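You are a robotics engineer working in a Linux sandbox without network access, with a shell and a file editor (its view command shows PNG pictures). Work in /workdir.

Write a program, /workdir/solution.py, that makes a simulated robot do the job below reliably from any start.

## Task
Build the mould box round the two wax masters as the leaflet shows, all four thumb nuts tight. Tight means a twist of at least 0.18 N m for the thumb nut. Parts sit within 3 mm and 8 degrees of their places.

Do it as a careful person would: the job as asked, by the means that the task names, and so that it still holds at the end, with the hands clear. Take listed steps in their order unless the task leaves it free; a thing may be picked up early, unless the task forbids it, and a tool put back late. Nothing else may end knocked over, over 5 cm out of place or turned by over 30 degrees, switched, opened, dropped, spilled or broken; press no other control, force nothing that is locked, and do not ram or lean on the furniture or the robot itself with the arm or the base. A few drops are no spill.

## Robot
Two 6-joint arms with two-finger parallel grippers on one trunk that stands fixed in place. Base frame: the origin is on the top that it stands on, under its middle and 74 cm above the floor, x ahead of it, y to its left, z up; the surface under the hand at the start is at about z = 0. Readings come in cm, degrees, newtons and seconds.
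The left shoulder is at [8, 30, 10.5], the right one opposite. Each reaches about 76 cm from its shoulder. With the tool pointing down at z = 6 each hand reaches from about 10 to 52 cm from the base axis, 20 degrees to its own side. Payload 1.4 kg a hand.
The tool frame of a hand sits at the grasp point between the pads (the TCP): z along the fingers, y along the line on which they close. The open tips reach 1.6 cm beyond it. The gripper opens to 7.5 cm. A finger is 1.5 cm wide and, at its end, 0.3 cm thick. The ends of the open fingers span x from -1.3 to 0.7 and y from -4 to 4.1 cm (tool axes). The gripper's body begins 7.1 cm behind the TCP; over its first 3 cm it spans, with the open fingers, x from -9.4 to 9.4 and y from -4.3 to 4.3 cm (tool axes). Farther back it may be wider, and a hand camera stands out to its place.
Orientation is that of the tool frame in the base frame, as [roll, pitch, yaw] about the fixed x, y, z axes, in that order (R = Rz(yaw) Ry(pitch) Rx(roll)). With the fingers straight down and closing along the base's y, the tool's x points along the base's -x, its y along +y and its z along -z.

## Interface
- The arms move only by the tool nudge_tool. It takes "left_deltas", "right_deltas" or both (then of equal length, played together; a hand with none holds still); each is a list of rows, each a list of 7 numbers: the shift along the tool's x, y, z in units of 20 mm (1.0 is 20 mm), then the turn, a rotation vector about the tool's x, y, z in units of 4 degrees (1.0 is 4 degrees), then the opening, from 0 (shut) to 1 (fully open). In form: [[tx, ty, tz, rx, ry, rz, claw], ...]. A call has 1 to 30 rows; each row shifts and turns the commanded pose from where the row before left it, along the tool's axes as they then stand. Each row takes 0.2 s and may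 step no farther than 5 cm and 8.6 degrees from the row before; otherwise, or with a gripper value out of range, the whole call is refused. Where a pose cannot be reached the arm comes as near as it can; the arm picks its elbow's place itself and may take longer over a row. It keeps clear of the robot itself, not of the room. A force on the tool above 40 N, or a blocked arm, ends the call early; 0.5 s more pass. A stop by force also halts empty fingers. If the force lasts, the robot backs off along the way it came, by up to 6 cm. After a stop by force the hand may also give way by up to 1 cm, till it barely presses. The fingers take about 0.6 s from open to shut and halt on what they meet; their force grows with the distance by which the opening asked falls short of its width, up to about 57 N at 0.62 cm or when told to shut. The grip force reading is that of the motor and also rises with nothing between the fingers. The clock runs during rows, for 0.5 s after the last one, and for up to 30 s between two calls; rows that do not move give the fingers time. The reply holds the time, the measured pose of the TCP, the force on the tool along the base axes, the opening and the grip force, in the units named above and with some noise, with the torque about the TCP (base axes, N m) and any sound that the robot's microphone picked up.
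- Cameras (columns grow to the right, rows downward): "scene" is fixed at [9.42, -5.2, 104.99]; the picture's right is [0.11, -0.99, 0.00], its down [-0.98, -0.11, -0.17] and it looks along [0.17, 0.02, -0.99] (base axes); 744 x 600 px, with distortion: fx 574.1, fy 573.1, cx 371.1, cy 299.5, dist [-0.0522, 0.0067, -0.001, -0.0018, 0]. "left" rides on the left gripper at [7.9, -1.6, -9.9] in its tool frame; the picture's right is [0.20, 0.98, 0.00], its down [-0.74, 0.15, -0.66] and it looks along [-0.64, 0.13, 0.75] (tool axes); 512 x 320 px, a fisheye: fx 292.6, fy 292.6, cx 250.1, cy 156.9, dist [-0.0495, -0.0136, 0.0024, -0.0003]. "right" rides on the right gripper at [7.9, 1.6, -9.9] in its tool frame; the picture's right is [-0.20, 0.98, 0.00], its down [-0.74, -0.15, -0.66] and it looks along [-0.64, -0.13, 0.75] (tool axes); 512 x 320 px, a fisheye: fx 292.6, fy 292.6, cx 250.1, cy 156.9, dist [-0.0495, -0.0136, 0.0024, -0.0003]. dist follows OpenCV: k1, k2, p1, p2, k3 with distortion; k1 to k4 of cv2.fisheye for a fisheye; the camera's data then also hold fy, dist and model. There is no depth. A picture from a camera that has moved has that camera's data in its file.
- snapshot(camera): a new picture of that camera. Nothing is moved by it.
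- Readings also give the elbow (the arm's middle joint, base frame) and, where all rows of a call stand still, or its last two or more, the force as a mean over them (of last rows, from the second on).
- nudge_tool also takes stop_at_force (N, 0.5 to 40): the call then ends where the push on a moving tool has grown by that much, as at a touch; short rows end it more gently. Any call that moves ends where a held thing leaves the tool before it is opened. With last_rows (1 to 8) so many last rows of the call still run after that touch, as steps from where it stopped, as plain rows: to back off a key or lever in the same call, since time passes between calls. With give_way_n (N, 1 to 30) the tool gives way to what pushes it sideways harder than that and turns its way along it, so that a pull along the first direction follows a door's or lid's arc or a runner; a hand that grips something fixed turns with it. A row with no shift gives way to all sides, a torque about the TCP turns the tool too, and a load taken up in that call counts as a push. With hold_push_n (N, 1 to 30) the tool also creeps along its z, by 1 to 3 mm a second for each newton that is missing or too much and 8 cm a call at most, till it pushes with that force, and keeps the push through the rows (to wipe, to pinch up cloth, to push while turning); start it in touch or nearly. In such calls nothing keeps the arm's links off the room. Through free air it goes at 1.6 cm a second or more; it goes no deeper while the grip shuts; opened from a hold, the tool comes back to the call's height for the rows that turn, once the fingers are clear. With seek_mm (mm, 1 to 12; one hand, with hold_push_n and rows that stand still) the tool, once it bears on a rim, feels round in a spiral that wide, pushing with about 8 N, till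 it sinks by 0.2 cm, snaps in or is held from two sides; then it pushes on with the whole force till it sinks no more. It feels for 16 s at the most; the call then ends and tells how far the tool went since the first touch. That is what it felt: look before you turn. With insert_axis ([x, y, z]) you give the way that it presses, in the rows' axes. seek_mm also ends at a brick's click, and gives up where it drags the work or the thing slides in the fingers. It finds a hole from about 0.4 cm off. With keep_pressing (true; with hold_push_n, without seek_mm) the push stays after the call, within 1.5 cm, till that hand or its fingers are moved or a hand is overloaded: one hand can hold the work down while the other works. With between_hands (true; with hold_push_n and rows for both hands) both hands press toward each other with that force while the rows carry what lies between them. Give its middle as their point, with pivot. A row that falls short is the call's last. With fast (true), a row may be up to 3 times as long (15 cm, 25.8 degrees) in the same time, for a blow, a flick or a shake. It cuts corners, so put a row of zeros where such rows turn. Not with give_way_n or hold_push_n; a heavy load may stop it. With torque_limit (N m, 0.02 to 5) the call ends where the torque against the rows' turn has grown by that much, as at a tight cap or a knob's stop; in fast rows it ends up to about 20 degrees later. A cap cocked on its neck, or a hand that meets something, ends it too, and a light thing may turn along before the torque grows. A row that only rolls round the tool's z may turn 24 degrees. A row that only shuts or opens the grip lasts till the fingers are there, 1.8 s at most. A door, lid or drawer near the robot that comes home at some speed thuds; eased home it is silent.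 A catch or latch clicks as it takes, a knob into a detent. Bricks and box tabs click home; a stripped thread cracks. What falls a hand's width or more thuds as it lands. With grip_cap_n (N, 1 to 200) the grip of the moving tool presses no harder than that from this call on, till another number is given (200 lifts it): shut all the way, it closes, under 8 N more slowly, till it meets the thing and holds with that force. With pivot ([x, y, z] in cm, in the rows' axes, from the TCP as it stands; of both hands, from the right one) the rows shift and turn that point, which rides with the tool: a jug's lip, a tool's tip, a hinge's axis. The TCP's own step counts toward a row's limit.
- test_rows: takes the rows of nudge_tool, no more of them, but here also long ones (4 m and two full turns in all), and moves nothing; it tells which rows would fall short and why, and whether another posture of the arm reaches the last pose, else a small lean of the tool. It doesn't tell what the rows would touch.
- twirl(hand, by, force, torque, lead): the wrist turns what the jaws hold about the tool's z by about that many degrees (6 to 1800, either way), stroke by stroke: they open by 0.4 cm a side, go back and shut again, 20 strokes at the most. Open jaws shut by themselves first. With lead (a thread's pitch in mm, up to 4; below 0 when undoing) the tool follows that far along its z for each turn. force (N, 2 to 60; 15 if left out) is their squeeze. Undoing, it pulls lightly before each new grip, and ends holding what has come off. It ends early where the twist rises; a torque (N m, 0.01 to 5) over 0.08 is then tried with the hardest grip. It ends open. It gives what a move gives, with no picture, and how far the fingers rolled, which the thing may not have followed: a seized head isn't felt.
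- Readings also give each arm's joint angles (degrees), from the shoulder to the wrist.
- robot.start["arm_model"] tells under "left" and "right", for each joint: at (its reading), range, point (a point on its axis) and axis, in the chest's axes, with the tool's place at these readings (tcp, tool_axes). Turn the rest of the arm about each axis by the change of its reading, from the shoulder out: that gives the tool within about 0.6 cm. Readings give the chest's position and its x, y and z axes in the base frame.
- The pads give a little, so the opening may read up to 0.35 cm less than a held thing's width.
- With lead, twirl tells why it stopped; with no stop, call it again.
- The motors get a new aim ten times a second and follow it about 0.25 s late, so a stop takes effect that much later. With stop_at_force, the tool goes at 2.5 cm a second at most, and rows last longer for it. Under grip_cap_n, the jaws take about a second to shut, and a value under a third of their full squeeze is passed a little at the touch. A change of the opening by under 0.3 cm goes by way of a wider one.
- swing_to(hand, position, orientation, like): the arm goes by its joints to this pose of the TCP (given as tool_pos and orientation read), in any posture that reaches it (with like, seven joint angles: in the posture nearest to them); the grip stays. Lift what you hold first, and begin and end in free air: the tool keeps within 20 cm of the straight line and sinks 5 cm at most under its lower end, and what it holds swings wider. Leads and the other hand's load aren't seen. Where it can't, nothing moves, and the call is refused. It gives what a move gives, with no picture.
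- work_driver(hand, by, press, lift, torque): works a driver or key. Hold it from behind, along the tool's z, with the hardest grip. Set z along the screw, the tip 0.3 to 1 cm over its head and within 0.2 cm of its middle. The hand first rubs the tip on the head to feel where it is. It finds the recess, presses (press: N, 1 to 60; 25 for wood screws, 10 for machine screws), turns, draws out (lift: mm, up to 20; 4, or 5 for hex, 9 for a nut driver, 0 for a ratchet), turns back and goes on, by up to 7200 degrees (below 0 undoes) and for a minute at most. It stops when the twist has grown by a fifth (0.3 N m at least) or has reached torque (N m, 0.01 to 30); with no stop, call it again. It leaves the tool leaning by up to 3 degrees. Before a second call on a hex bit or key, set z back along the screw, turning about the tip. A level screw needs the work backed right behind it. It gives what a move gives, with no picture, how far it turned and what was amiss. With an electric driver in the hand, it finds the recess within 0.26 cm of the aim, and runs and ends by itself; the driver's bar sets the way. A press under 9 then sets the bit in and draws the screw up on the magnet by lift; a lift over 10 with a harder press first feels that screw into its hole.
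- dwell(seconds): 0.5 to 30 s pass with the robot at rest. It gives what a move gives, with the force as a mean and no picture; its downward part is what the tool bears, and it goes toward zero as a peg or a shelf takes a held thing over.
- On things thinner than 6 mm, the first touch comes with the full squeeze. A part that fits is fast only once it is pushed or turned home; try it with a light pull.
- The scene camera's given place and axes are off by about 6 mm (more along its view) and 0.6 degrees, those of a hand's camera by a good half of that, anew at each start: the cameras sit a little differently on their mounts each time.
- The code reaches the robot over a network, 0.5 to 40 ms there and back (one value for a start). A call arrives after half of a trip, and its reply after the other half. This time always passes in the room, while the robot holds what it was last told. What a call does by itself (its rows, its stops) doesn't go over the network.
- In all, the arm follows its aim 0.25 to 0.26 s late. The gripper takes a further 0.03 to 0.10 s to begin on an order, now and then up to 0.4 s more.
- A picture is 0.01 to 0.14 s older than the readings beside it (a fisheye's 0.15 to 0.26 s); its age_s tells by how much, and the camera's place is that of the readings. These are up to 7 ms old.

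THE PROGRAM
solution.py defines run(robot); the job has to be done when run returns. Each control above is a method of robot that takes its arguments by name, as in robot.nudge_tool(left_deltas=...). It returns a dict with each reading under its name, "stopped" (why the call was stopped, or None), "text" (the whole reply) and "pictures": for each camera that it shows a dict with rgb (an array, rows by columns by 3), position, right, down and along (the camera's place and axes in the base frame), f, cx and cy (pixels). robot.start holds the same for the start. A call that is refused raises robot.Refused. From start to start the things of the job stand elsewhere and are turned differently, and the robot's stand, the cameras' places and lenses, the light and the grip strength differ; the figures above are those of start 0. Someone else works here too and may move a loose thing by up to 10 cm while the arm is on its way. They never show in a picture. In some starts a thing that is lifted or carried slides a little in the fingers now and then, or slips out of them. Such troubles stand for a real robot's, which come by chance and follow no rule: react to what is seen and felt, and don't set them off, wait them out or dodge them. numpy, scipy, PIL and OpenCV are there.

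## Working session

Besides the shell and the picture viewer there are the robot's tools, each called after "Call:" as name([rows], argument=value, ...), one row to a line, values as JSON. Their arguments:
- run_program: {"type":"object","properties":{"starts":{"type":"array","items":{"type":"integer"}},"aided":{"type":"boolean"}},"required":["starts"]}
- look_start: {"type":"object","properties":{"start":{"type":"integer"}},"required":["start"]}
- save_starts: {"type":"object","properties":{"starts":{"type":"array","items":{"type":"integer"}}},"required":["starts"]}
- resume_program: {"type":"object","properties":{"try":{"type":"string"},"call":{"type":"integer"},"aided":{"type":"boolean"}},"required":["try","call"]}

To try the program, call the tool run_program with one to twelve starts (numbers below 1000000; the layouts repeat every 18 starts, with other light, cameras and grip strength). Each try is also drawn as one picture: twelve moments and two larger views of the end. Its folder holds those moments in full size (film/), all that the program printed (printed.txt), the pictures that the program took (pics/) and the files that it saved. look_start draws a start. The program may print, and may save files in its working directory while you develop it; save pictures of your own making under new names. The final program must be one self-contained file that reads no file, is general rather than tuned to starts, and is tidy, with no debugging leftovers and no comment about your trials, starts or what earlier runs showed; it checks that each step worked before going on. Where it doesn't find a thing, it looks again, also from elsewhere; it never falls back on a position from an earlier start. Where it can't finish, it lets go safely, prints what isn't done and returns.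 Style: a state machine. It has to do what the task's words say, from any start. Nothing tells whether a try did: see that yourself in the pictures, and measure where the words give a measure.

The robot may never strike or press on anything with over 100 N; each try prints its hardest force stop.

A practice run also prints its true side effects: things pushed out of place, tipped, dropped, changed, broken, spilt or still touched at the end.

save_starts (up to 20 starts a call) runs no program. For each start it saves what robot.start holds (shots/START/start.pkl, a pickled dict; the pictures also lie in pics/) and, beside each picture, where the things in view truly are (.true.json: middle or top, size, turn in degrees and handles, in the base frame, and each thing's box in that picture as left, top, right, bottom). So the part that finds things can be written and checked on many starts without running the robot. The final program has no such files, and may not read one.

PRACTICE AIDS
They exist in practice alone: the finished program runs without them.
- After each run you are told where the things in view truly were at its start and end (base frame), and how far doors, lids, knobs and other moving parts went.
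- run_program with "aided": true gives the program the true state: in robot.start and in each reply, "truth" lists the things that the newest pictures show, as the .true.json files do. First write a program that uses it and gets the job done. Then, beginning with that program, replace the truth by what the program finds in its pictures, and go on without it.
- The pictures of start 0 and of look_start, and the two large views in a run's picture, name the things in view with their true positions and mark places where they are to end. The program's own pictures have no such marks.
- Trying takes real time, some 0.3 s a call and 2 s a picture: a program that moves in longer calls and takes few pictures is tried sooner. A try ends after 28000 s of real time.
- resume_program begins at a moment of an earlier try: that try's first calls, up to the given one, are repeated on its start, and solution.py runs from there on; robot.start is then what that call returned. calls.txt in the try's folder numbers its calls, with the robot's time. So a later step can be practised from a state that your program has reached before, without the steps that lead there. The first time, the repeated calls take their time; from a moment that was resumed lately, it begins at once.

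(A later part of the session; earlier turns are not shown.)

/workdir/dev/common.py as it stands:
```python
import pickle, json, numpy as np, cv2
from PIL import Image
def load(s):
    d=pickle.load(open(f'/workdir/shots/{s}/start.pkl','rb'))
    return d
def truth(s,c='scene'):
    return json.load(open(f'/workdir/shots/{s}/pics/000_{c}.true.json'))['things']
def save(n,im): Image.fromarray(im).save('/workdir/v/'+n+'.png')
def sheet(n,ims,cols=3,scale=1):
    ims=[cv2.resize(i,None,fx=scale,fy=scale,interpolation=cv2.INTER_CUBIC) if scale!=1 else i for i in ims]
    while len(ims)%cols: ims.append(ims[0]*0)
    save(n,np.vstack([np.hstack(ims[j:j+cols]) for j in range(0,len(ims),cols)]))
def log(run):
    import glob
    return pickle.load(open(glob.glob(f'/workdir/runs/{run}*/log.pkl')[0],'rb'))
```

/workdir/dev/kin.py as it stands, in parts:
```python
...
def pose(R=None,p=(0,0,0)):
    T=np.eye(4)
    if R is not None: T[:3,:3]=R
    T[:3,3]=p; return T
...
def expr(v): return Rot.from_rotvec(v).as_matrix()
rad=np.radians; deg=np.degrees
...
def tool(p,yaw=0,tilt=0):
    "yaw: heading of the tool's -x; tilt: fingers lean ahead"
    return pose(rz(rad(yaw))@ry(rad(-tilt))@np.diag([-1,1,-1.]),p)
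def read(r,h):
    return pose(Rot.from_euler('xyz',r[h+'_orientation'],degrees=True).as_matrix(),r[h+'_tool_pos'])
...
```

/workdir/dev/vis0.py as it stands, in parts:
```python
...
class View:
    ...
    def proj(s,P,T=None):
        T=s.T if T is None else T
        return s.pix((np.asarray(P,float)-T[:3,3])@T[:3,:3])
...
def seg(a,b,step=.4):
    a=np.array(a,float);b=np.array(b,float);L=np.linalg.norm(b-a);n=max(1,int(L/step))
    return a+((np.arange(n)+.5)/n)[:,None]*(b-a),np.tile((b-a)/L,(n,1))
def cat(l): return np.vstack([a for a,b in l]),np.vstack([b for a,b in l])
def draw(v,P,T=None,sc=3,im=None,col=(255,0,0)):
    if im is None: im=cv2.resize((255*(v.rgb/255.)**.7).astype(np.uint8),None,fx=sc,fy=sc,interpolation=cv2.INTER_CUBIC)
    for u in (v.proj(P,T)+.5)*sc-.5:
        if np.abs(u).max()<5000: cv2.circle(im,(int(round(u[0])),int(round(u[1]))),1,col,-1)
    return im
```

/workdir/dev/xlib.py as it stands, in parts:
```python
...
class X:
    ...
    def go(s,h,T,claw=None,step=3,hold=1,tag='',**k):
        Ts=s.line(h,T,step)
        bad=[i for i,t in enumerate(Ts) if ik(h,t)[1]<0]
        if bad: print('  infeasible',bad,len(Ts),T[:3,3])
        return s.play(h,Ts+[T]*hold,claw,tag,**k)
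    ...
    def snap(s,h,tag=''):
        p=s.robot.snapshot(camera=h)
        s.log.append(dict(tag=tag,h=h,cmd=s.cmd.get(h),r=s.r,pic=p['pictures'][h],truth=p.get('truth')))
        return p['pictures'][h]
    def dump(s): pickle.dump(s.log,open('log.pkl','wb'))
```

View /workdir/v/a.png

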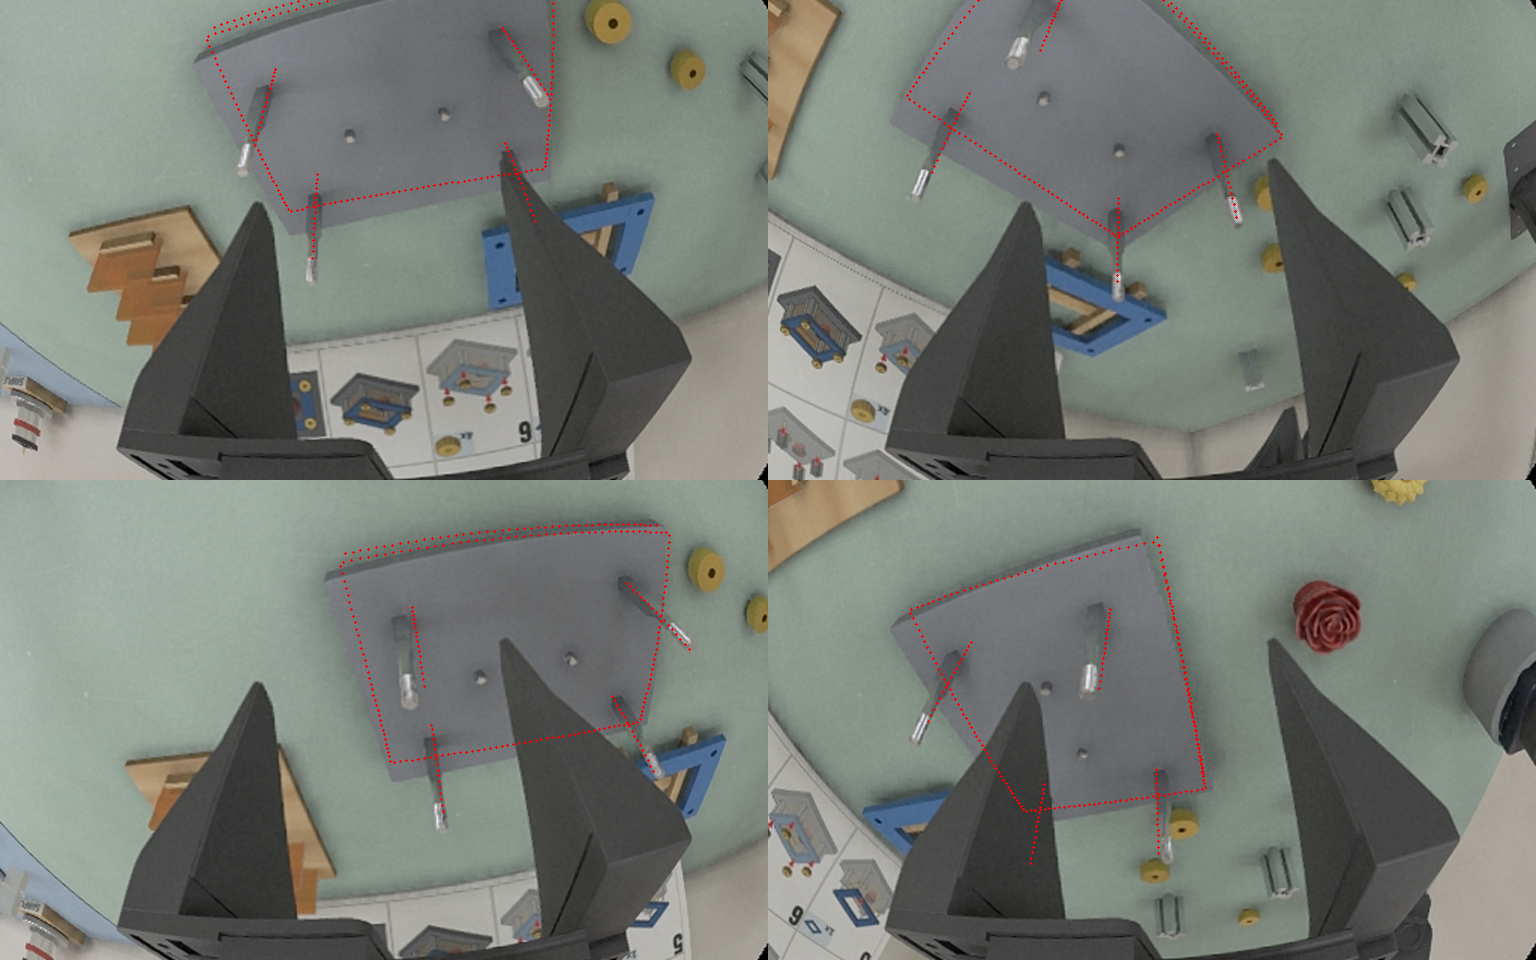

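```bash
cd /workdir/dev; cat >> vis0.py <<'E'
def sample(img,uv):
    sh=uv.shape[:-1]; m=uv.reshape(sh[0],-1,2).astype(np.float32)
    return cv2.remap(img,m[...,0],m[...,1],cv2.INTER_LINEAR,borderMode=cv2.BORDER_REPLICATE).reshape(sh+img.shape[2:])
def feat(v):
    if not hasattr(v,'F'):
        l=np.log(cv2.GaussianBlur(v.img,(0,0),.6)+12)
        v.F=np.dstack([l.mean(2),(l[...,1]-l[...,0])*1.5,(l[...,2]-l[...,1])*1.5]).astype(np.float32)
        g=cv2.GaussianBlur(v.img,(0,0),1.2); dark=((g.max(2)<62)).astype(np.uint8)
        dark=cv2.morphologyEx(dark,cv2.MORPH_OPEN,np.ones((3,3),np.uint8))
        n,lab=cv2.connectedComponents(dark); ids=np.unique(lab[-6:][dark[-6:]>0])
        v.mask=cv2.dilate(np.isin(lab,ids).astype(np.uint8),np.ones((9,9),np.uint8))
    return v.F
def circle(c,r,n=24):
    a=(np.arange(n)+.5)/n*2*np.pi
    return np.array(c)+r*np.c_[np.cos(a),np.sin(a),0*a],np.c_[-np.sin(a),np.cos(a),0*a]
def cyl_sides(c,r,z0,z1,eye,step=.2):
    d=eye[:2]-np.array(c[:2]); D=np.linalg.norm(d); a=np.arctan2(d[1],d[0]); b=np.arccos(min(1,r/D))
    return cat([seg((c[0]+r*np.cos(a+s*b),c[1]+r*np.sin(a+s*b),z0),(c[0]+r*np.cos(a+s*b),c[1]+r*np.sin(a+s*b),z1),step) for s in(-1,1)])
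def hidden(P,eye,boxes,eps=.03):
    h=np.zeros(len(P),bool); d=eye-P; d=np.where(np.abs(d)<1e-9,1e-9,d)
    for lo,hi in boxes:
        a=(np.array(lo)+eps-P)/d;b=(np.array(hi)-eps-P)/d
        t0=np.minimum(a,b).max(1);t1=np.maximum(a,b).min(1)
        h|=(t1>np.maximum(t0,0))&(t0<1)
    return h
def measure(v,T,P,D,R):
    "T: camera in the model's frame"
    uv=v.proj(P,T); t=v.proj(P+.02*D,T)-uv; t/=np.linalg.norm(t,axis=1)[:,None]+1e-9; n=np.c_[-t[:,1],t[:,0]]
    F=feat(v); s=np.arange(-R-1.5,R+1.6,.5)
    g=uv[:,None,None]+s[None,:,None,None]*n[:,None,None]+np.array([-1.5,0,1.5])[None,None,:,None]*t[:,None,None]
    pr=sample(F,g).mean(2); e=np.linalg.norm(pr[:,3:]-pr[:,:-3],axis=2); s=(s[3:]+s[:-3])/2
    pk=(e[:,1:-1]>=e[:,2:])&(e[:,1:-1]>e[:,:-2])
    sc=pk*np.minimum(e[:,1:-1],.15)*np.exp(-.5*(s[1:-1]/(R*.7))**2)
    i=sc.argmax(1)+1; k=np.arange(len(P)); a,b,c=e[k,i-1],e[k,i],e[k,i+1]
    off=s[i]+.5*np.clip(.5*(a-c)/(a-2*b+c-1e-9),-.5,.5)
    H,W=v.mask.shape; ok=(uv[:,0]>3)&(uv[:,1]>3)&(uv[:,0]<W-4)&(uv[:,1]<H-4)
    q=uv+off[:,None]*n
    ok&=sample(v.mask,q[:,None])[:,0]==0
    w=ok*(sc.max(1)>0)*np.clip((b-.025)/.06,0,1)
    return q,n,w
def step(T,x,about):
    R=expr(x[3:6]); return pose(R,about-R@about+x[:3])@T
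E
cat > a2.py <<'E'
from common import *
from vis0 import *
from scipy.optimize import least_squares
np.set_printoptions(precision=2,suppress=True,linewidth=200)
L=log('004')
P=[e for e in L if 'pic' in e and e['tag'] in('plate','step')]+[e for e in L if 'pic' in e and e['tag']=='left'][7:11]
c=np.array([32.5,-5.5,0])
g0=np.array([1.2,4,6,.25,8.1,2.5,.25,1.7])
def model(g,eye):
    t,sx,sy,r,top,py,pr,pz=g
    l=[]
    for s in(-1,1):
        l+=[seg((-7,9*s,t),(7,9*s,t)),seg((7*s,-9,t),(7*s,9,t))]
    for x in(-sx,sx):
        for y in(-sy,sy):
            l+=[tuple(a[:] for a in cyl_sides((x,y),r,6.7,7.8,eye)),circle((x,y,top),r*.85,10)]
    for y in(-py,py): l+=[circle((0,y,pz),pr*.8,10)]
    return cat(l)
boxes=[((-7,-9,0),(7,9,1.2))]+[((x-.6,y-.6,1.3),(x+.6,y+.6,6.5)) for x in(-4,4) for y in(-6,6)]
obs=[];ims=[]
for e in P:
    v=View(e['pic']); T0=pose(None,-c)@v.T; tcp=read(e['r'],e['h'])[:3,3]-c; x=np.zeros(6)
    sig=np.r_[[.7]*3,[rad(3)]*3]
    for R in(14,10,6,4,3,2):
        T=step(T0,x,tcp); Q,D=model(g0,T[:3,3]); q,n,w=measure(v,T,Q,D,R); w*=~hidden(Q,T[:3,3],boxes)
        f=lambda x:np.r_[w*((v.proj(Q,step(T0,x,tcp))-q)*n).sum(1),x/sig*.5]
        x=least_squares(f,x,loss='cauchy',f_scale=R/4,x_scale=sig).x
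    r=f(x)[:-6]; Tt=read(e['r'],e['h'])
    print(e['h'][0],e['tag'],x[:3],deg(x[3:]),'rms %.2f n %d'%(np.sqrt((r**2).sum()/(w**2).sum()),w.sum()),e['r'][e['h']+'_joint angles'])
    obs.append((v,T0,tcp,x,q,n,w,step(T0,x,tcp)[:3,3])); ims.append(draw(v,Q[w>0],step(T0,x,tcp),sc=2))
pickle.dump([(e,o[3]) for e,o in zip(P,obs)],open('/tmp/obs.pkl','wb'))
sheet('a',[ims[i][:500,150:950] for i in(2,3,6,7)],2)
use=obs[1:14]+obs[-4:]
def F(z):
    o=[]
    for k,(v,T0,tcp,x,q,n,w,eye) in enumerate(use):
        Q,D=model(z[:8],eye); o+=[w*((v.proj(Q,step(T0,z[8+6*k:14+6*k],tcp))-q)*n).sum(1),z[8+6*k:14+6*k]/sig*.5]
    return np.concatenate(o)
z=least_squares(F,np.r_[g0,np.concatenate([o[3] for o in use])],loss='cauchy',f_scale=.5).x
print(np.round(z[:8],3).tolist())
E
python3 a2.py
```

```text
r plate [0.98 1.11 1.  ] [-3.48  7.95 -5.61] rms 0.84 n 88 [40.7, 3.6, 0.0, 84.6, 66.8, 92.5, 5.4]
r plate [ 0.45 -0.12 -0.69] [ 0.34  4.02 -3.36] rms 0.86 n 168 [45.2, 11.0, 0.0, 83.8, 70.1, 92.6, 9.9]
r plate [ 0.8  -0.18 -0.94] [-0.1   4.21 -3.76] rms 0.82 n 165 [45.5, 11.9, 0.0, 88.6, 71.7, 96.8, 44.9]
r plate [ 0.39 -0.23 -0.57] [-0.35  4.88 -3.19] rms 0.92 n 190 [47.9, 12.1, 0.0, 89.1, 69.0, 88.3, -11.6]
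r plate [ 0.13 -0.09 -1.02] [-0.49  3.08 -3.55] rms 0.75 n 148 [49.0, 12.1, 0.0, 89.1, 71.1, 83.8, -40.2]
r plate [ 0.23 -0.05 -0.34] [-0.19  4.4  -3.53] rms 0.64 n 178 [42.7, 15.1, 0.0, 88.0, 76.2, 89.5, -2.8]
r plate [-0.02 -0.25 -0.9 ] [ 0.65  1.76 -3.36] rms 0.96 n 205 [35.8, 7.8, 0.0, 100.0, 72.4, 89.9, 35.5]
r plate [ 0.17  0.18 -0.68] [-0.79  4.09 -3.85] rms 0.91 n 183 [47.3, 7.3, 0.0, 100.5, 72.6, 90.0, -42.4]
r plate [ 0.03 -0.36 -1.02] [ 0.26  3.14 -2.93] rms 0.93 n 206 [51.4, 15.3, 0.0, 86.9, 67.9, 90.8, 6.6]
r plate [ 0.07 -0.05 -0.89] [ 0.26  2.76 -3.36] rms 0.85 n 154 [36.1, 15.9, 0.0, 86.7, 67.5, 88.8, -8.6]
r plate [ 0.98 -0.67 -0.57] [-0.11  9.32  2.93] rms 0.97 n 104 [43.7, 16.4, 0.0, 86.3, 57.5, 89.3, -1.1]
r plate [ 0.43  0.   -0.65] [-0.07  4.91 -1.41] rms 1.10 n 171 [42.4, -5.7, 0.0, 108.9, 47.3, 89.0, -1.9]
r plate [ 0.21 -0.22  0.12] [ 1.67  5.5  -2.13] rms 0.91 n 109 [48.1, -1.1, 0.0, 99.1, 60.7, 111.7, 44.2]
r plate [ 0.24  0.45 -0.48] [-1.25  4.01 -0.96] rms 0.90 n 129 [36.3, 0.3, 0.0, 97.3, 63.1, 66.5, -49.6]
r plate [-0.11 -0.04  0.18] [-0.    1.6   0.17] rms 0.85 n 19 [42.0, 4.4, 0.0, 75.6, 69.7, 88.1, -2.7]
r step [-0.03 -0.21 -0.97] [ 0.41  2.66 -2.8 ] rms 0.89 n 197 [44.5, 8.9, 0.0, 92.4, 68.6, 89.7, -0.4]
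r step [-0.18 -0.24 -1.08] [ 0.62  2.19 -2.84] rms 0.95 n 199 [44.3, 9.6, 0.0, 91.8, 68.6, 89.7, -0.6]
r step [ 0.05 -0.29 -1.02] [ 0.45  2.48 -3.01] rms 0.88 n 196 [44.5, 9.7, 0.0, 91.9, 68.6, 89.7, -0.6]
r step [ 0.02 -0.35 -1.07] [ 0.61  2.44 -3.09] rms 0.77 n 192 [44.8, 9.4, 0.0, 92.6, 68.5, 89.7, -0.2]
r step [ 0.03 -0.34 -1.08] [ 0.61  2.4  -3.11] rms 0.90 n 194 [45.0, 9.0, 0.0, 92.9, 68.5, 89.7, -0.1]
r step [-0.01 -0.34 -1.09] [ 0.67  2.32 -3.1 ] rms 0.89 n 190 [45.4, 8.4, 0.0, 93.7, 68.4, 89.7, 0.4]
r step [-0.09 -0.18 -1.04] [ 0.49  2.45 -2.93] rms 0.79 n 192 [45.2, 8.3, 0.0, 93.7, 68.4, 89.7, 0.4]
r step [ 0.14 -0.14 -0.41] [ 0.21  4.58 -3.03] rms 0.91 n 189 [45.0, 8.6, 0.0, 93.2, 68.4, 89.7, 0.1]
r step [ 0.   -0.31 -1.04] [ 0.52  2.48 -3.02] rms 0.86 n 196 [45.2, 9.1, 0.0, 92.4, 68.4, 89.7, 0.2]
r step [-0.02 -0.33 -1.15] [ 0.5   2.39 -3.04] rms 0.91 n 197 [45.5, 9.7, 0.0, 91.8, 68.5, 89.7, 0.5]
r step [-0.04 -0.2  -1.02] [ 0.68  2.28 -2.95] rms 0.88 n 196 [45.3, 9.6, 0.0, 92.3, 68.3, 89.7, 0.5]
r step [ 0.24 -0.14 -0.23] [ 0.31  5.34 -3.  ] rms 1.02 n 182 [45.1, 9.4, 0.0, 92.5, 68.4, 89.7, 0.2]
r step [-0.09 -0.24 -1.1 ] [ 0.73  2.28 -2.81] rms 0.86 n 192 [44.7, 8.8, 0.0, 93.2, 68.3, 89.7, -0.2]
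r step [-0.03 -0.2  -1.12] [ 0.74  2.25 -2.88] rms 0.61 n 179 [44.3, 8.2, 0.0, 93.8, 68.3, 89.7, -0.6]
r step [-0.07 -0.34 -1.14] [ 0.81  2.13 -3.  ] rms 0.60 n 179 [44.5, 8.3, 0.0, 93.7, 68.3, 89.7, -0.6]
r step [ 0.25 -0.3  -0.47] [ 0.49  4.43 -3.21] rms 0.97 n 182 [44.8, 8.8, 0.0, 92.7, 68.3, 89.7, -0.3]
r step [ 0.26 -0.19 -0.53] [ 0.21  4.34 -3.29] rms 0.88 n 187 [44.8, 8.8, 0.0, 92.4, 68.7, 89.7, -0.3]
r step [ 0.38 -0.14 -0.34] [-0.19  5.09 -3.15] rms 0.92 n 190 [44.8, 8.8, 0.0, 91.6, 69.4, 89.7, -0.3]
r step [ 0.05 -0.26 -0.94] [ 0.36  2.82 -2.92] rms 0.78 n 201 [44.7, 8.8, 0.0, 91.9, 69.3, 89.7, -0.2]
r step [ 0.26 -0.2  -0.4 ] [ 0.04  4.64 -3.27] rms 0.92 n 185 [44.8, 8.8, 0.0, 92.6, 68.8, 89.7, -0.2]
r step [ 0.25 -0.22 -0.3 ] [-0.04  5.15 -3.19] rms 0.99 n 185 [44.7, 8.8, 0.0, 93.3, 68.0, 89.7, -0.2]
r step [ 0.02 -0.32 -1.02] [ 0.58  2.5  -3.06] rms 0.77 n 190 [44.9, 8.8, 0.0, 93.8, 67.4, 89.7, -0.1]
r step [ 0.2  -0.24 -0.52] [ 0.32  4.35 -3.26] rms 0.94 n 186 [44.9, 8.8, 0.0, 93.7, 67.5, 89.7, -0.1]
r step [-0.07 -0.25 -1.11] [ 0.66  2.36 -2.94] rms 0.92 n 196 [44.7, 8.8, 0.0, 93.1, 68.0, 89.7, -0.2]
l left [-0.69  0.1   0.58] [ 0.53 -0.97 -0.76] rms 0.65 n 193 [51.3, 16.2, 0.0, 77.7, 66.2, 90.2, 1.4]
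l left [-0.58  0.17  0.37] [ 0.03 -1.6  -0.85] rms 0.78 n 180 [53.4, 22.3, 0.0, 77.7, 69.6, 90.5, 3.3]
l left [-0.17  0.14  0.52] [ 0.18 -1.08 -0.64] rms 0.81 n 180 [55.0, 22.6, 0.0, 77.7, 71.3, 84.6, -34.3]
l left [-0.73 -0.    0.61] [ 0.64 -0.84 -0.96] rms 0.70 n 193 [51.6, 16.7, 0.0, 77.9, 65.8, 90.1, 1.3]
[2.13, 4.033, 6.021, 0.231, 8.736, 2.451, 0.258, 2.505]
```

View /workdir/v/a.png

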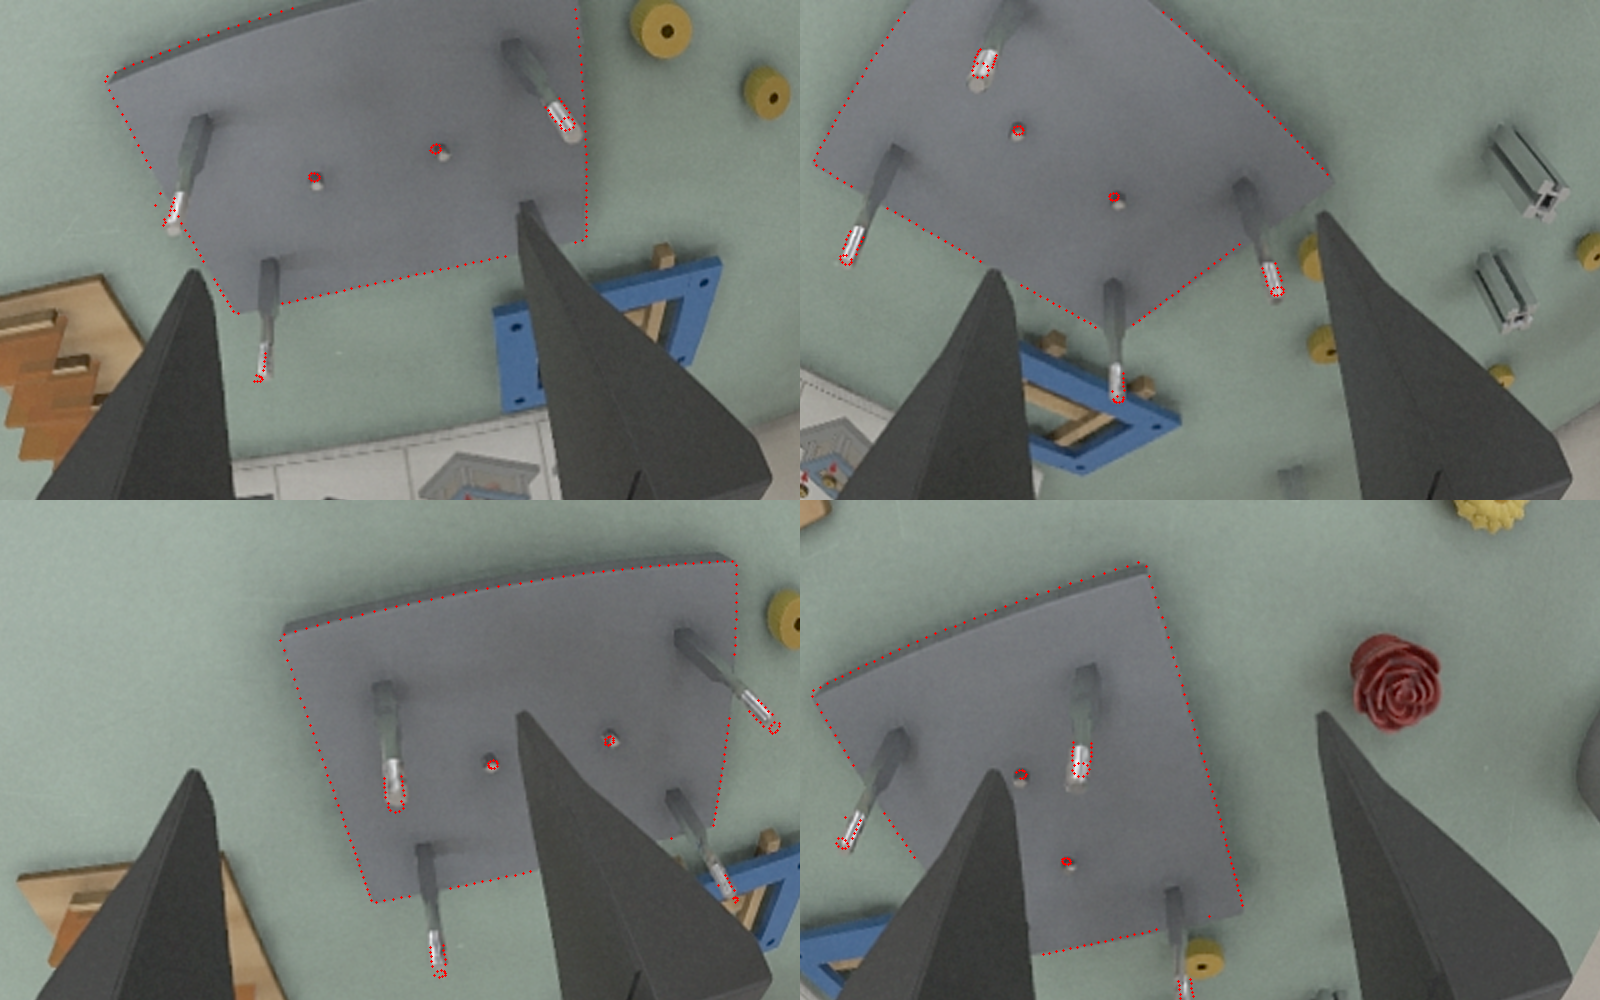

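```bash
cd /workdir/dev; cat >> vis0.py <<'E'
def feat(v):
    if not hasattr(v,'F'):
        l=np.log(cv2.GaussianBlur(v.img,(0,0),.5)+10)
        v.F=np.dstack([l.mean(2),2*l[...,1]-l[...,0]-l[...,2],l[...,0]-l[...,2]]).astype(np.float32)
        g=cv2.GaussianBlur(v.img,(0,0),1.2); dark=((g.max(2)<62)).astype(np.uint8)
        dark=cv2.morphologyEx(dark,cv2.MORPH_OPEN,np.ones((3,3),np.uint8))
        n,lab=cv2.connectedComponents(dark); ids=np.unique(lab[-6:][dark[-6:]>0])
        v.mask=cv2.dilate(np.isin(lab,ids).astype(np.uint8),np.ones((9,9),np.uint8))
    return v.F
def edge(a,b,out,sig,step=.4):
    P,D=seg(a,b,step); return np.c_[P,D,np.tile(out,(len(P),1)),np.tile(sig,(len(P),1))]
def measure(v,T,E,R):
    P,D,O,S=E[:,:3],E[:,3:6],E[:,6:9],E[:,9:]
    uv=v.proj(P,T); t=v.proj(P+.02*D,T)-uv; t/=np.linalg.norm(t,axis=1)[:,None]+1e-9; n=np.c_[-t[:,1],t[:,0]]
    n*=np.where(((v.proj(P+.02*O,T)-uv)*n).sum(1)<0,-1,1)[:,None]
    F=feat(v); s=np.arange(-R-1.5,R+1.6,.5)
    g=uv[:,None,None]+s[None,:,None,None]*n[:,None,None]+np.array([-1.5,0,1.5])[None,None,:,None]*t[:,None,None]
    pr=sample(F,g).mean(2); d=pr[:,3:]-pr[:,:-3]; s=(s[3:]+s[:-3])/2
    e=np.where(np.any(S!=0,axis=1)[:,None],(d*S[:,None]).sum(2),np.linalg.norm(d,axis=2))
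    pk=(e[:,1:-1]>=e[:,2:])&(e[:,1:-1]>e[:,:-2])
    sc=pk*np.clip(e[:,1:-1],0,.15)*np.exp(-.5*(s[1:-1]/(R*.7))**2)
    i=sc.argmax(1)+1; k=np.arange(len(P)); a,b,c=e[k,i-1],e[k,i],e[k,i+1]
    off=s[i]+.5*np.clip(.5*(a-c)/(a-2*b+c-1e-9),-.5,.5)
    H,W=v.mask.shape; ok=(uv[:,0]>3)&(uv[:,1]>3)&(uv[:,0]<W-4)&(uv[:,1]<H-4)
    q=uv+off[:,None]*n
    ok&=sample(v.mask,q[:,None])[:,0]==0
    w=ok*(sc.max(1)>0)*np.clip((b-.025)/.06,0,1)
    return q,n,w
E
cat > a2.py <<'E'
from common import *
from vis0 import *
from scipy.optimize import least_squares
np.set_printoptions(precision=2,suppress=True,linewidth=200)
L=log('004')
P=[e for e in L if 'pic' in e and e['tag'] in('plate','step')]+[e for e in L if 'pic' in e and e['tag']=='left'][7:11]
c=np.array([32.5,-5.5,0])
g0=np.array([1.2,4,6,.25,8.1,2.5,.25,1.7,0,0])
def model(g,eye):
    t,sx,sy,r,top,py,pr,pz,gx,gy=g
    l=[];lab=[]
    for o,a,hw,hl in [((1,0,0),(0,1,0),7,9),((0,1,0),(1,0,0),9,7)]:
      for s in(-1,1):
        o_=s*np.array(o);a=np.array(a); m=o_*hw; z=np.array([0,0,1.])
        if eye@o_>hw+.5:
            l+=[edge(m-a*hl+z*t,m+a*hl+z*t,o_,(-1,0,0)),edge(m-a*hl+o_*gx,m+a*hl+o_*gx,o_,(.5,.7,0))];lab+=[0,1]
        else: l+=[edge(m-a*hl+z*t,m+a*hl+z*t,o_,(0,1,0))];lab+=[2]
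    for x in(-sx,sx):
        for y in(-sy,sy):
            for k,(p,d) in enumerate([cyl_sides((x,y),r,6.7,7.8,eye),circle((x,y,top),r*.85,10)]):
                l.append(np.c_[p,d,(p-[x,y,0])*[1,1,0],0*p]);lab.append(3+k)
    for y in(-py,py):
        p,d=circle((0,y,pz),pr*.8,10); l.append(np.c_[p,d,(p-[0,y,pz]),0*p+[-1,0,0]]);lab.append(5)
    return np.vstack(l),np.concatenate([[b]*len(a) for a,b in zip(l,lab)])
boxes=[((-7,-9,0),(7,9,1.2))]+[((x-.6,y-.6,1.3),(x+.6,y+.6,6.5)) for x in(-4,4) for y in(-6,6)]
obs=[];ims=[]
for e in P:
    v=View(e['pic']); T0=pose(None,-c)@v.T; tcp=read(e['r'],e['h'])[:3,3]-c; x=np.zeros(6)
    if e['h']=='right': x=np.r_[0,-.2,-.9,rad([.5,2.4,-3])]
    sig=np.r_[[.7]*3,[rad(3)]*3]
    for R in(10,6,4,3,2):
        T=step(T0,x,tcp); E,lab=model(g0,T[:3,3]); Q=E[:,:3]; q,n,w=measure(v,T,E,R); w*=~hidden(Q,T[:3,3],boxes)
        f=lambda x:np.r_[w*((v.proj(Q,step(T0,x,tcp))-q)*n).sum(1),x/sig*.5]
        x=least_squares(f,x,loss='cauchy',f_scale=R/4,x_scale=sig).x
    r=f(x)[:-6]; Tt=read(e['r'],e['h'])
    print(e['h'][0],e['tag'],x[:3],deg(x[3:]),'n %d'%w.sum(),np.array([np.median(r[(lab==k)&(w>.5)]) if ((lab==k)&(w>.5)).any() else 0 for k in range(6)]))
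    obs.append((v,T0,tcp,x,q,n,w,T[:3,3])); ims.append(draw(v,Q[w>0],step(T0,x,tcp),sc=2))
pickle.dump([(e,o[3]) for e,o in zip(P,obs)],open('/tmp/obs.pkl','wb'))
sheet('a',[ims[i][:500,150:950] for i in(2,3,6,7)],2)
use=obs[1:14]+obs[-4:]
def F(z):
    o=[]
    for k,(v,T0,tcp,x,q,n,w,eye) in enumerate(use):
        Q=model(np.r_[z[:8],0,0],eye)[0][:,:3]; o+=[w*((v.proj(Q,step(T0,z[8+6*k:14+6*k],tcp))-q)*n).sum(1),z[8+6*k:14+6*k]/sig*.5]
    return np.concatenate(o)
z=least_squares(F,np.r_[g0[:8],np.concatenate([o[3] for o in use])],loss='cauchy',f_scale=.5).x
print(np.round(z[:8],3).tolist())
E
python3 a2.py
```

```text
r plate [ 0.39  0.06 -0.82] [ 0.62  3.64 -2.72] n 95 [ 0.    0.   -0.08  0.42 -0.09  0.  ]
r plate [ 0.24 -0.33 -0.93] [ 0.75  2.88 -2.5 ] n 179 [ 0.33  0.   -0.07  0.25  0.35 -0.06]
r plate [-0.04 -0.53 -1.18] [ 0.96  1.39 -2.89] n 186 [-0.06 -0.11  0.07 -0.06  0.08 -0.18]
r plate [ 0.13 -0.34 -0.96] [ 0.15  3.13 -3.  ] n 205 [ 0.12 -0.23 -0.1   0.59  0.51  0.49]
r plate [ 0.11 -0.28 -1.09] [ 0.15  2.87 -3.27] n 153 [ 0.    0.   -0.06  0.01 -0.12  0.93]
r plate [-0.08 -0.18 -1.01] [ 0.61  1.91 -3.29] n 204 [ 0.04 -0.15  0.02 -0.26  0.48 -0.04]
r plate [-0.04 -0.25 -0.86] [ 0.66  1.77 -3.39] n 244 [ 0.14 -0.07 -0.02 -0.01  0.61 -0.72]
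r plate [-0.1  -0.29 -1.  ] [ 0.4   2.51 -3.69] n 220 [ 0.08 -0.22 -0.14  0.28  0.59  0.34]
r plate [ 0.   -0.36 -1.1 ] [ 0.28  2.77 -2.95] n 221 [ 0.2  -0.26 -0.04 -0.3   0.79  0.59]
r plate [ 0.03 -0.24 -1.01] [ 1.04  2.33 -2.98] n 147 [-0.04 -0.55 -0.06 -0.32  0.62  0.14]
r plate [ 0.26 -0.42 -1.04] [ 0.63  3.54 -2.56] n 131 [ 0.    0.   -0.19 -0.51  0.5  -0.7 ]
r plate [ 0.06 -0.2  -0.91] [ 0.87  3.38 -1.55] n 171 [-0.07  0.   -0.27 -0.1   0.22  0.69]
r plate [ 0.32 -0.62 -1.16] [ 1.73  2.47 -1.69] n 119 [ 0.    0.   -0.05 -0.46  0.68  0.  ]
r plate [-0.13  0.21 -0.71] [ 0.06  3.39 -2.16] n 127 [ 0.    0.   -0.13  0.04  0.34  2.01]
r plate [-0.1  -0.53  0.09] [ 0.67  3.41 -0.99] n 25 [ 0.    0.   -0.    0.25 -0.09  0.  ]
r step [-0.1  -0.27 -1.09] [ 0.82  2.18 -2.86] n 205 [ 0.06 -0.25  0.02 -0.08  0.65  0.69]
r step [-0.23 -0.27 -1.16] [ 0.78  1.77 -2.77] n 209 [ 0.02 -0.13 -0.    0.14 -0.07 -0.12]
r step [-0.03 -0.33 -1.14] [ 0.8   1.98 -3.04] n 204 [-0.01 -0.2   0.04  0.07  0.29 -0.16]
r step [-0.02 -0.37 -1.13] [ 0.75  2.14 -3.05] n 202 [ 0.02 -0.17  0.   -0.21  0.34 -0.2 ]
r step [-0.03 -0.37 -1.2 ] [ 0.85  1.92 -3.08] n 196 [ 0.03 -0.21  0.03  0.07 -0.19 -0.3 ]
r step [-0.04 -0.36 -1.16] [ 0.83  2.04 -3.08] n 204 [ 0.   -0.14  0.04 -0.16 -0.09 -0.48]
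r step [-0.13 -0.21 -1.14] [ 0.72  2.06 -2.93] n 201 [ 0.05 -0.18 -0.01  0.02 -0.12  0.18]
r step [-0.13 -0.26 -1.13] [ 0.81  2.05 -2.85] n 205 [ 0.04 -0.25  0.06 -0.08 -0.05  0.22]
r step [-0.07 -0.35 -1.16] [ 0.8   1.94 -3.04] n 208 [ 0.01 -0.12  0.02 -0.09  0.1   0.08]
r step [-0.06 -0.35 -1.2 ] [ 0.61  2.09 -3.  ] n 209 [ 0.04 -0.18  0.01 -0.01  0.16  0.21]
r step [-0.1  -0.21 -1.09] [ 0.81  1.86 -2.99] n 197 [ 0.02 -0.12  0.03 -0.08 -0.21 -0.18]
r step [-0.14 -0.24 -1.15] [ 0.77  2.01 -2.83] n 201 [-0.02 -0.19  0.07  0.1  -0.05 -0.17]
r step [-0.14 -0.27 -1.18] [ 0.9   1.87 -2.79] n 195 [ 0.01 -0.11  0.02 -0.31 -0.26 -0.11]
r step [-0.06 -0.22 -1.15] [ 0.87  2.02 -2.86] n 193 [ 0.03 -0.21  0.05 -0.06 -0.32  0.17]
r step [-0.14 -0.36 -1.24] [ 1.03  1.63 -2.99] n 193 [-0.01 -0.19  0.04 -0.5   0.06 -0.28]
r step [-0.07 -0.38 -1.19] [ 1.    1.7  -3.05] n 198 [-0.02 -0.19  0.05 -0.23 -0.69 -0.04]
r step [-0.01 -0.31 -1.13] [ 0.76  2.09 -3.05] n 204 [ 0.06 -0.16  0.01 -0.23  0.34 -0.  ]
r step [-0.02 -0.32 -1.07] [ 0.73  2.27 -3.04] n 210 [ 0.07 -0.23 -0.05 -0.5   0.44 -0.25]
r step [-0.09 -0.32 -1.14] [ 0.81  1.91 -3.  ] n 207 [ 0.01 -0.2   0.01 -0.04  0.2  -0.06]
r step [-0.09 -0.35 -1.16] [ 0.87  1.88 -3.12] n 194 [-0.06 -0.19  0.07 -0.28 -0.44 -0.15]
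r step [-0.1  -0.38 -1.12] [ 0.76  2.13 -3.  ] n 198 [ 0.03 -0.22  0.03 -0.16 -0.49 -0.05]
r step [-0.   -0.33 -1.08] [ 0.75  2.25 -3.03] n 204 [ 0.06 -0.28 -0.04  0.19 -0.07  0.5 ]
r step [-0.05 -0.31 -1.12] [ 0.7   2.07 -3.06] n 206 [ 0.04 -0.18  0.03  0.24  0.07  0.36]
r step [-0.12 -0.29 -1.22] [ 0.97  1.91 -2.91] n 200 [-0.01 -0.17  0.04 -0.52 -0.35 -0.01]
l left [-0.7   0.11  0.58] [ 0.52 -1.06 -0.78] n 205 [ 0.15 -0.15 -0.01 -0.08  0.29 -0.14]
l left [-0.61  0.2   0.32] [-0.12 -1.85 -0.88] n 211 [-0.    0.02  0.03 -0.84  0.09  0.53]
l left [-0.15  0.17  0.41] [-0.14 -1.27 -0.76] n 174 [ 0.35 -0.95 -0.02 -0.31  0.54  0.46]
l left [-0.76  0.01  0.58] [ 0.6  -1.05 -0.99] n 209 [ 0.16 -0.2   0.04 -0.33  0.38  0.47]
[1.251, 4.01, 6.025, 0.258, 7.861, 2.601, 0.25, 1.905]
```

View /workdir/v/a.png

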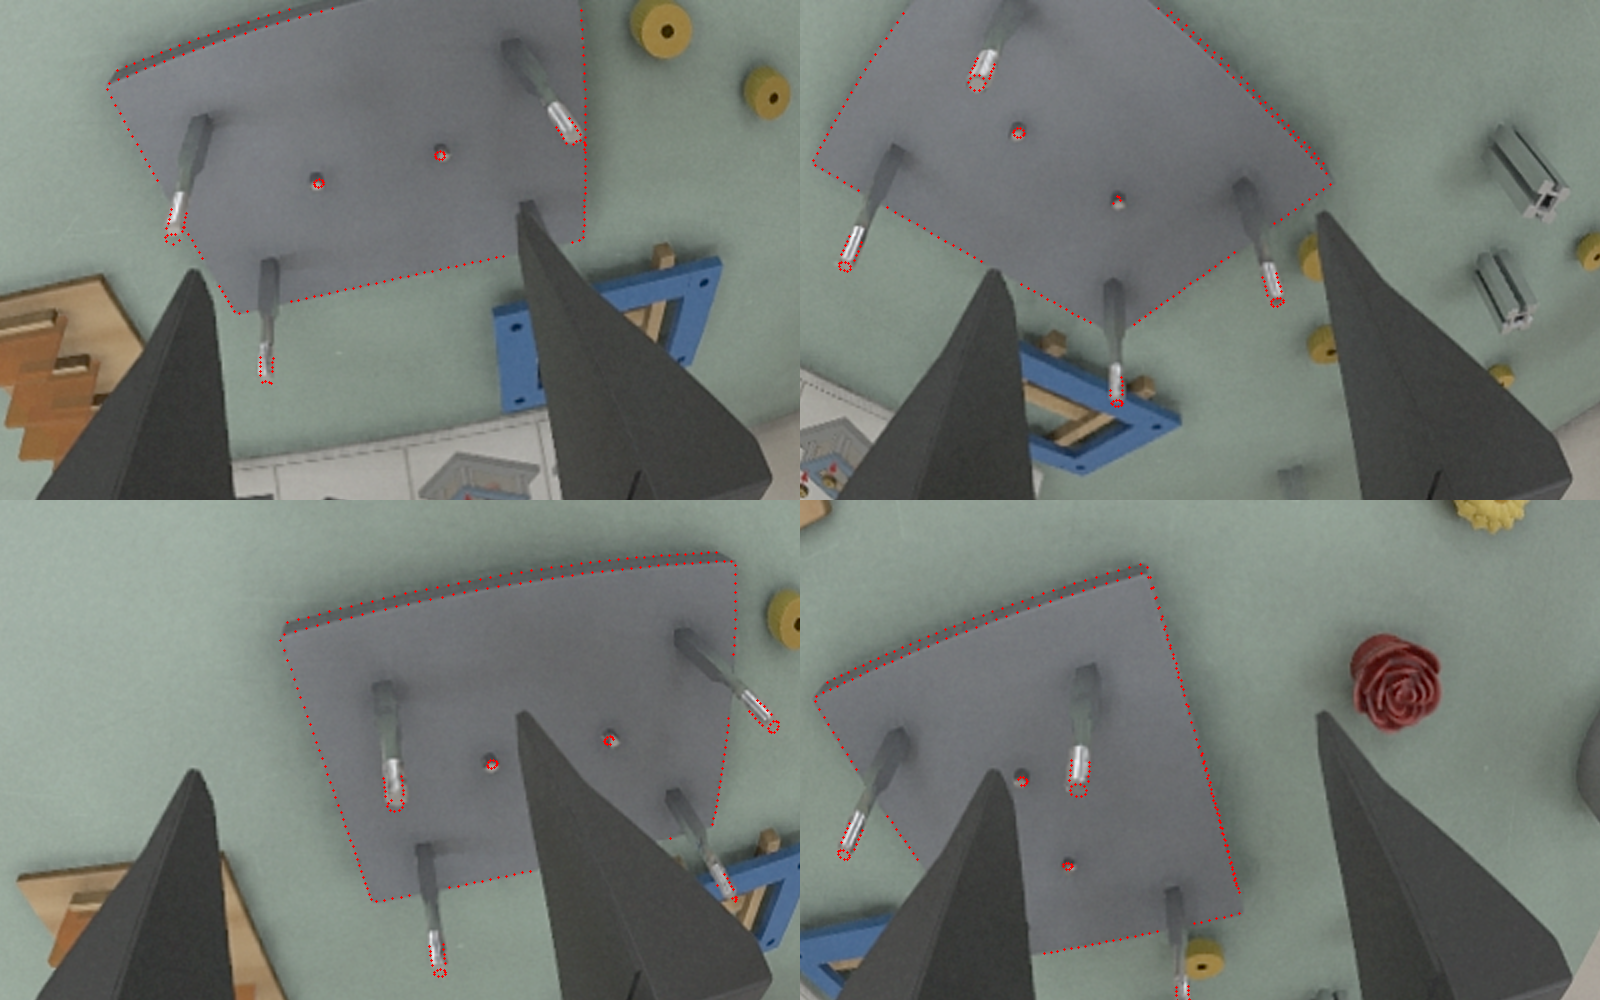

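```bash
cd /workdir; cat > solution.py <<'E'
import sys; sys.path.insert(0,'/workdir/dev')
from xlib import *
def run(robot):
    x=X(robot)
    try:
        h='right'
        x.go(h,tool((30,-36,14),0,0)); x.go(h,tool((22,-46,12),0,0))
        for yaw in (-128,-83,-38,7,52):
            for c in (1,.3):
                x.go(h,tool((22,-46,12),yaw,0),claw=c,hold=3); x.snap('scene','grip')
        x.go(h,tool((30,-36,14),0,0),claw=1)
        for p,yaw,tilt in [((33,-31.5,9),13,0),((33,-31.5,8),13,20),((36,-31,10),60,10),((33,-31.5,10),103,0),((33,-31.5,7.5),103,0),((33,-31.5,9),103,20),((33,-31.5,10),13,0),((33,-31.5,10),-77,0),((37,-30.5,10),-77,0),((41,-29.5,9),-77,0)]:
            x.go(h,tool(p,yaw,tilt)); x.snap(h,'wall')
        x.go(h,tool((36,-30,14),20,20))
        for p,yaw,tilt in [((43,-14,12),20,20),((44,-13,7),0,20),((44,-13,12),45,20)]:
            x.go(h,tool(p,yaw,tilt)); x.snap(h,'wall')
    finally: x.dump()
E
```

```text
(no output)
```

Call:
run_program(starts=[5], aided=true)

```text
start 5: the program ran to its end; ended at 58 s after 50 calls; force stops 0; side effects: none; picture: runs/005_start5/film.png
truly, at the start (base frame, cm): red master rose middle [34.7, 22.5, 1.3], turned 118.0 degrees; yellow master daisy middle [17.5, -32.7, 1.1], turned 69.0 degrees; grooved post middle [16.3, -17.7, 2.3], turned -94.0 degrees; grooved post middle [53.2, 16.3, 2.3], turned 105.0 degrees; grooved post middle [50.5, -1.0, 2.3], turned 137.0 degrees; grooved post middle [61.2, 24.4, 2.3], turned -144.0 degrees; long amber wall middle [45.2, -28.9, 3.0], turned -77.0 degrees; long amber wall middle [41.1, -29.8, 3.0], turned -77.0 degrees; short amber wall middle [37.0, -30.8, 3.0], turned -77.0 degrees; short amber wall middle [32.9,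 -31.7, 3.0], turned -77.0 degrees; blue top frame middle [49.0, -12.9, 1.6], turned -88.0 degrees; thumb nut middle [41.0, 4.5, 0.8], turned 158.0 degrees; thumb nut middle [32.4, 7.2, 0.8], turned 98.0 degrees; thumb nut middle [26.1, 3.5, 0.8], turned 56.0 degrees; thumb nut middle [51.2, 4.0, 0.8], turned 105.0 degrees; wall rest middle [39.1, -30.3, 0.9], turned -77.0 degrees
truly, at the end (base frame, cm): red master rose middle [34.7, 22.5, 1.3], turned 118.0 degrees; yellow master daisy middle [17.5, -32.7, 1.1], turned 69.0 degrees; grooved post middle [16.3, -17.7, 2.3], turned -94.0 degrees; grooved post middle [53.2, 16.3, 2.3], turned 105.0 degrees; grooved post middle [50.5, -1.0, 2.3], turned 137.0 degrees; grooved post middle [61.2, 24.4, 2.3], turned -144.0 degrees; long amber wall middle [45.2, -28.9, 3.0], turned -77.0 degrees; long amber wall middle [41.1, -29.8, 3.0], turned -77.0 degrees; short amber wall middle [37.0, -30.8, 3.0], turned -77.0 degrees; short amber wall middle [32.9, -31.7, 3.0], turned -77.0 degrees; blue top frame middle [49.0, -12.9, 1.6], turned -88.0 degrees; thumb nut middle [41.0, 4.5, 0.8], turned 158.0 degrees; thumb nut middle [32.4, 7.2, 0.8], turned 98.0 degrees; thumb nut middle [26.1, 3.5, 0.8], turned 56.0 degrees; thumb nut middle [51.2, 4.0, 0.8], turned 105.0 degrees; frame rest middle [49.0, -12.9, 0.6], turned -88.0 degrees
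```

```bash
cd /workdir/dev; python3 -c "
from common import *
from vis0 import *
L=log('005')
g=lambda im:(255*(im/255.)**.5).astype(np.uint8)
o=[]
for e in L:
    if e['tag']=='grip':
        v=View(e['pic']); T=read(e['r'],'right'); u=v.proj(T[:3,3]).astype(int); print(u,np.linalg.norm(T[:3,3]-v.T[:3,3]))
        im=np.pad(v.rgb,((400,400),(400,400),(0,0)))
        o.append(g(im[400+u[1]-340:400+u[1]+60,400+u[0]-190:400+u[0]+190]))
sheet('a',o[::2]+o[1::2],5)
sheet('b',[e['pic']['rgb'] for e in L if e['tag']=='wall'][:12])
"
```

```text
[481 428] 45.661646926058204
[479 428] 45.6659238382407
[477 428] 45.66568405268885
[477 428] 45.66568405268885
[478 428] 45.61288962563105
[477 429] 45.59501946484945
[479 429] 45.694443863559606
[478 428] 45.67890213216601
[481 428] 45.64456922789392
[479 427] 45.63891431662239
```

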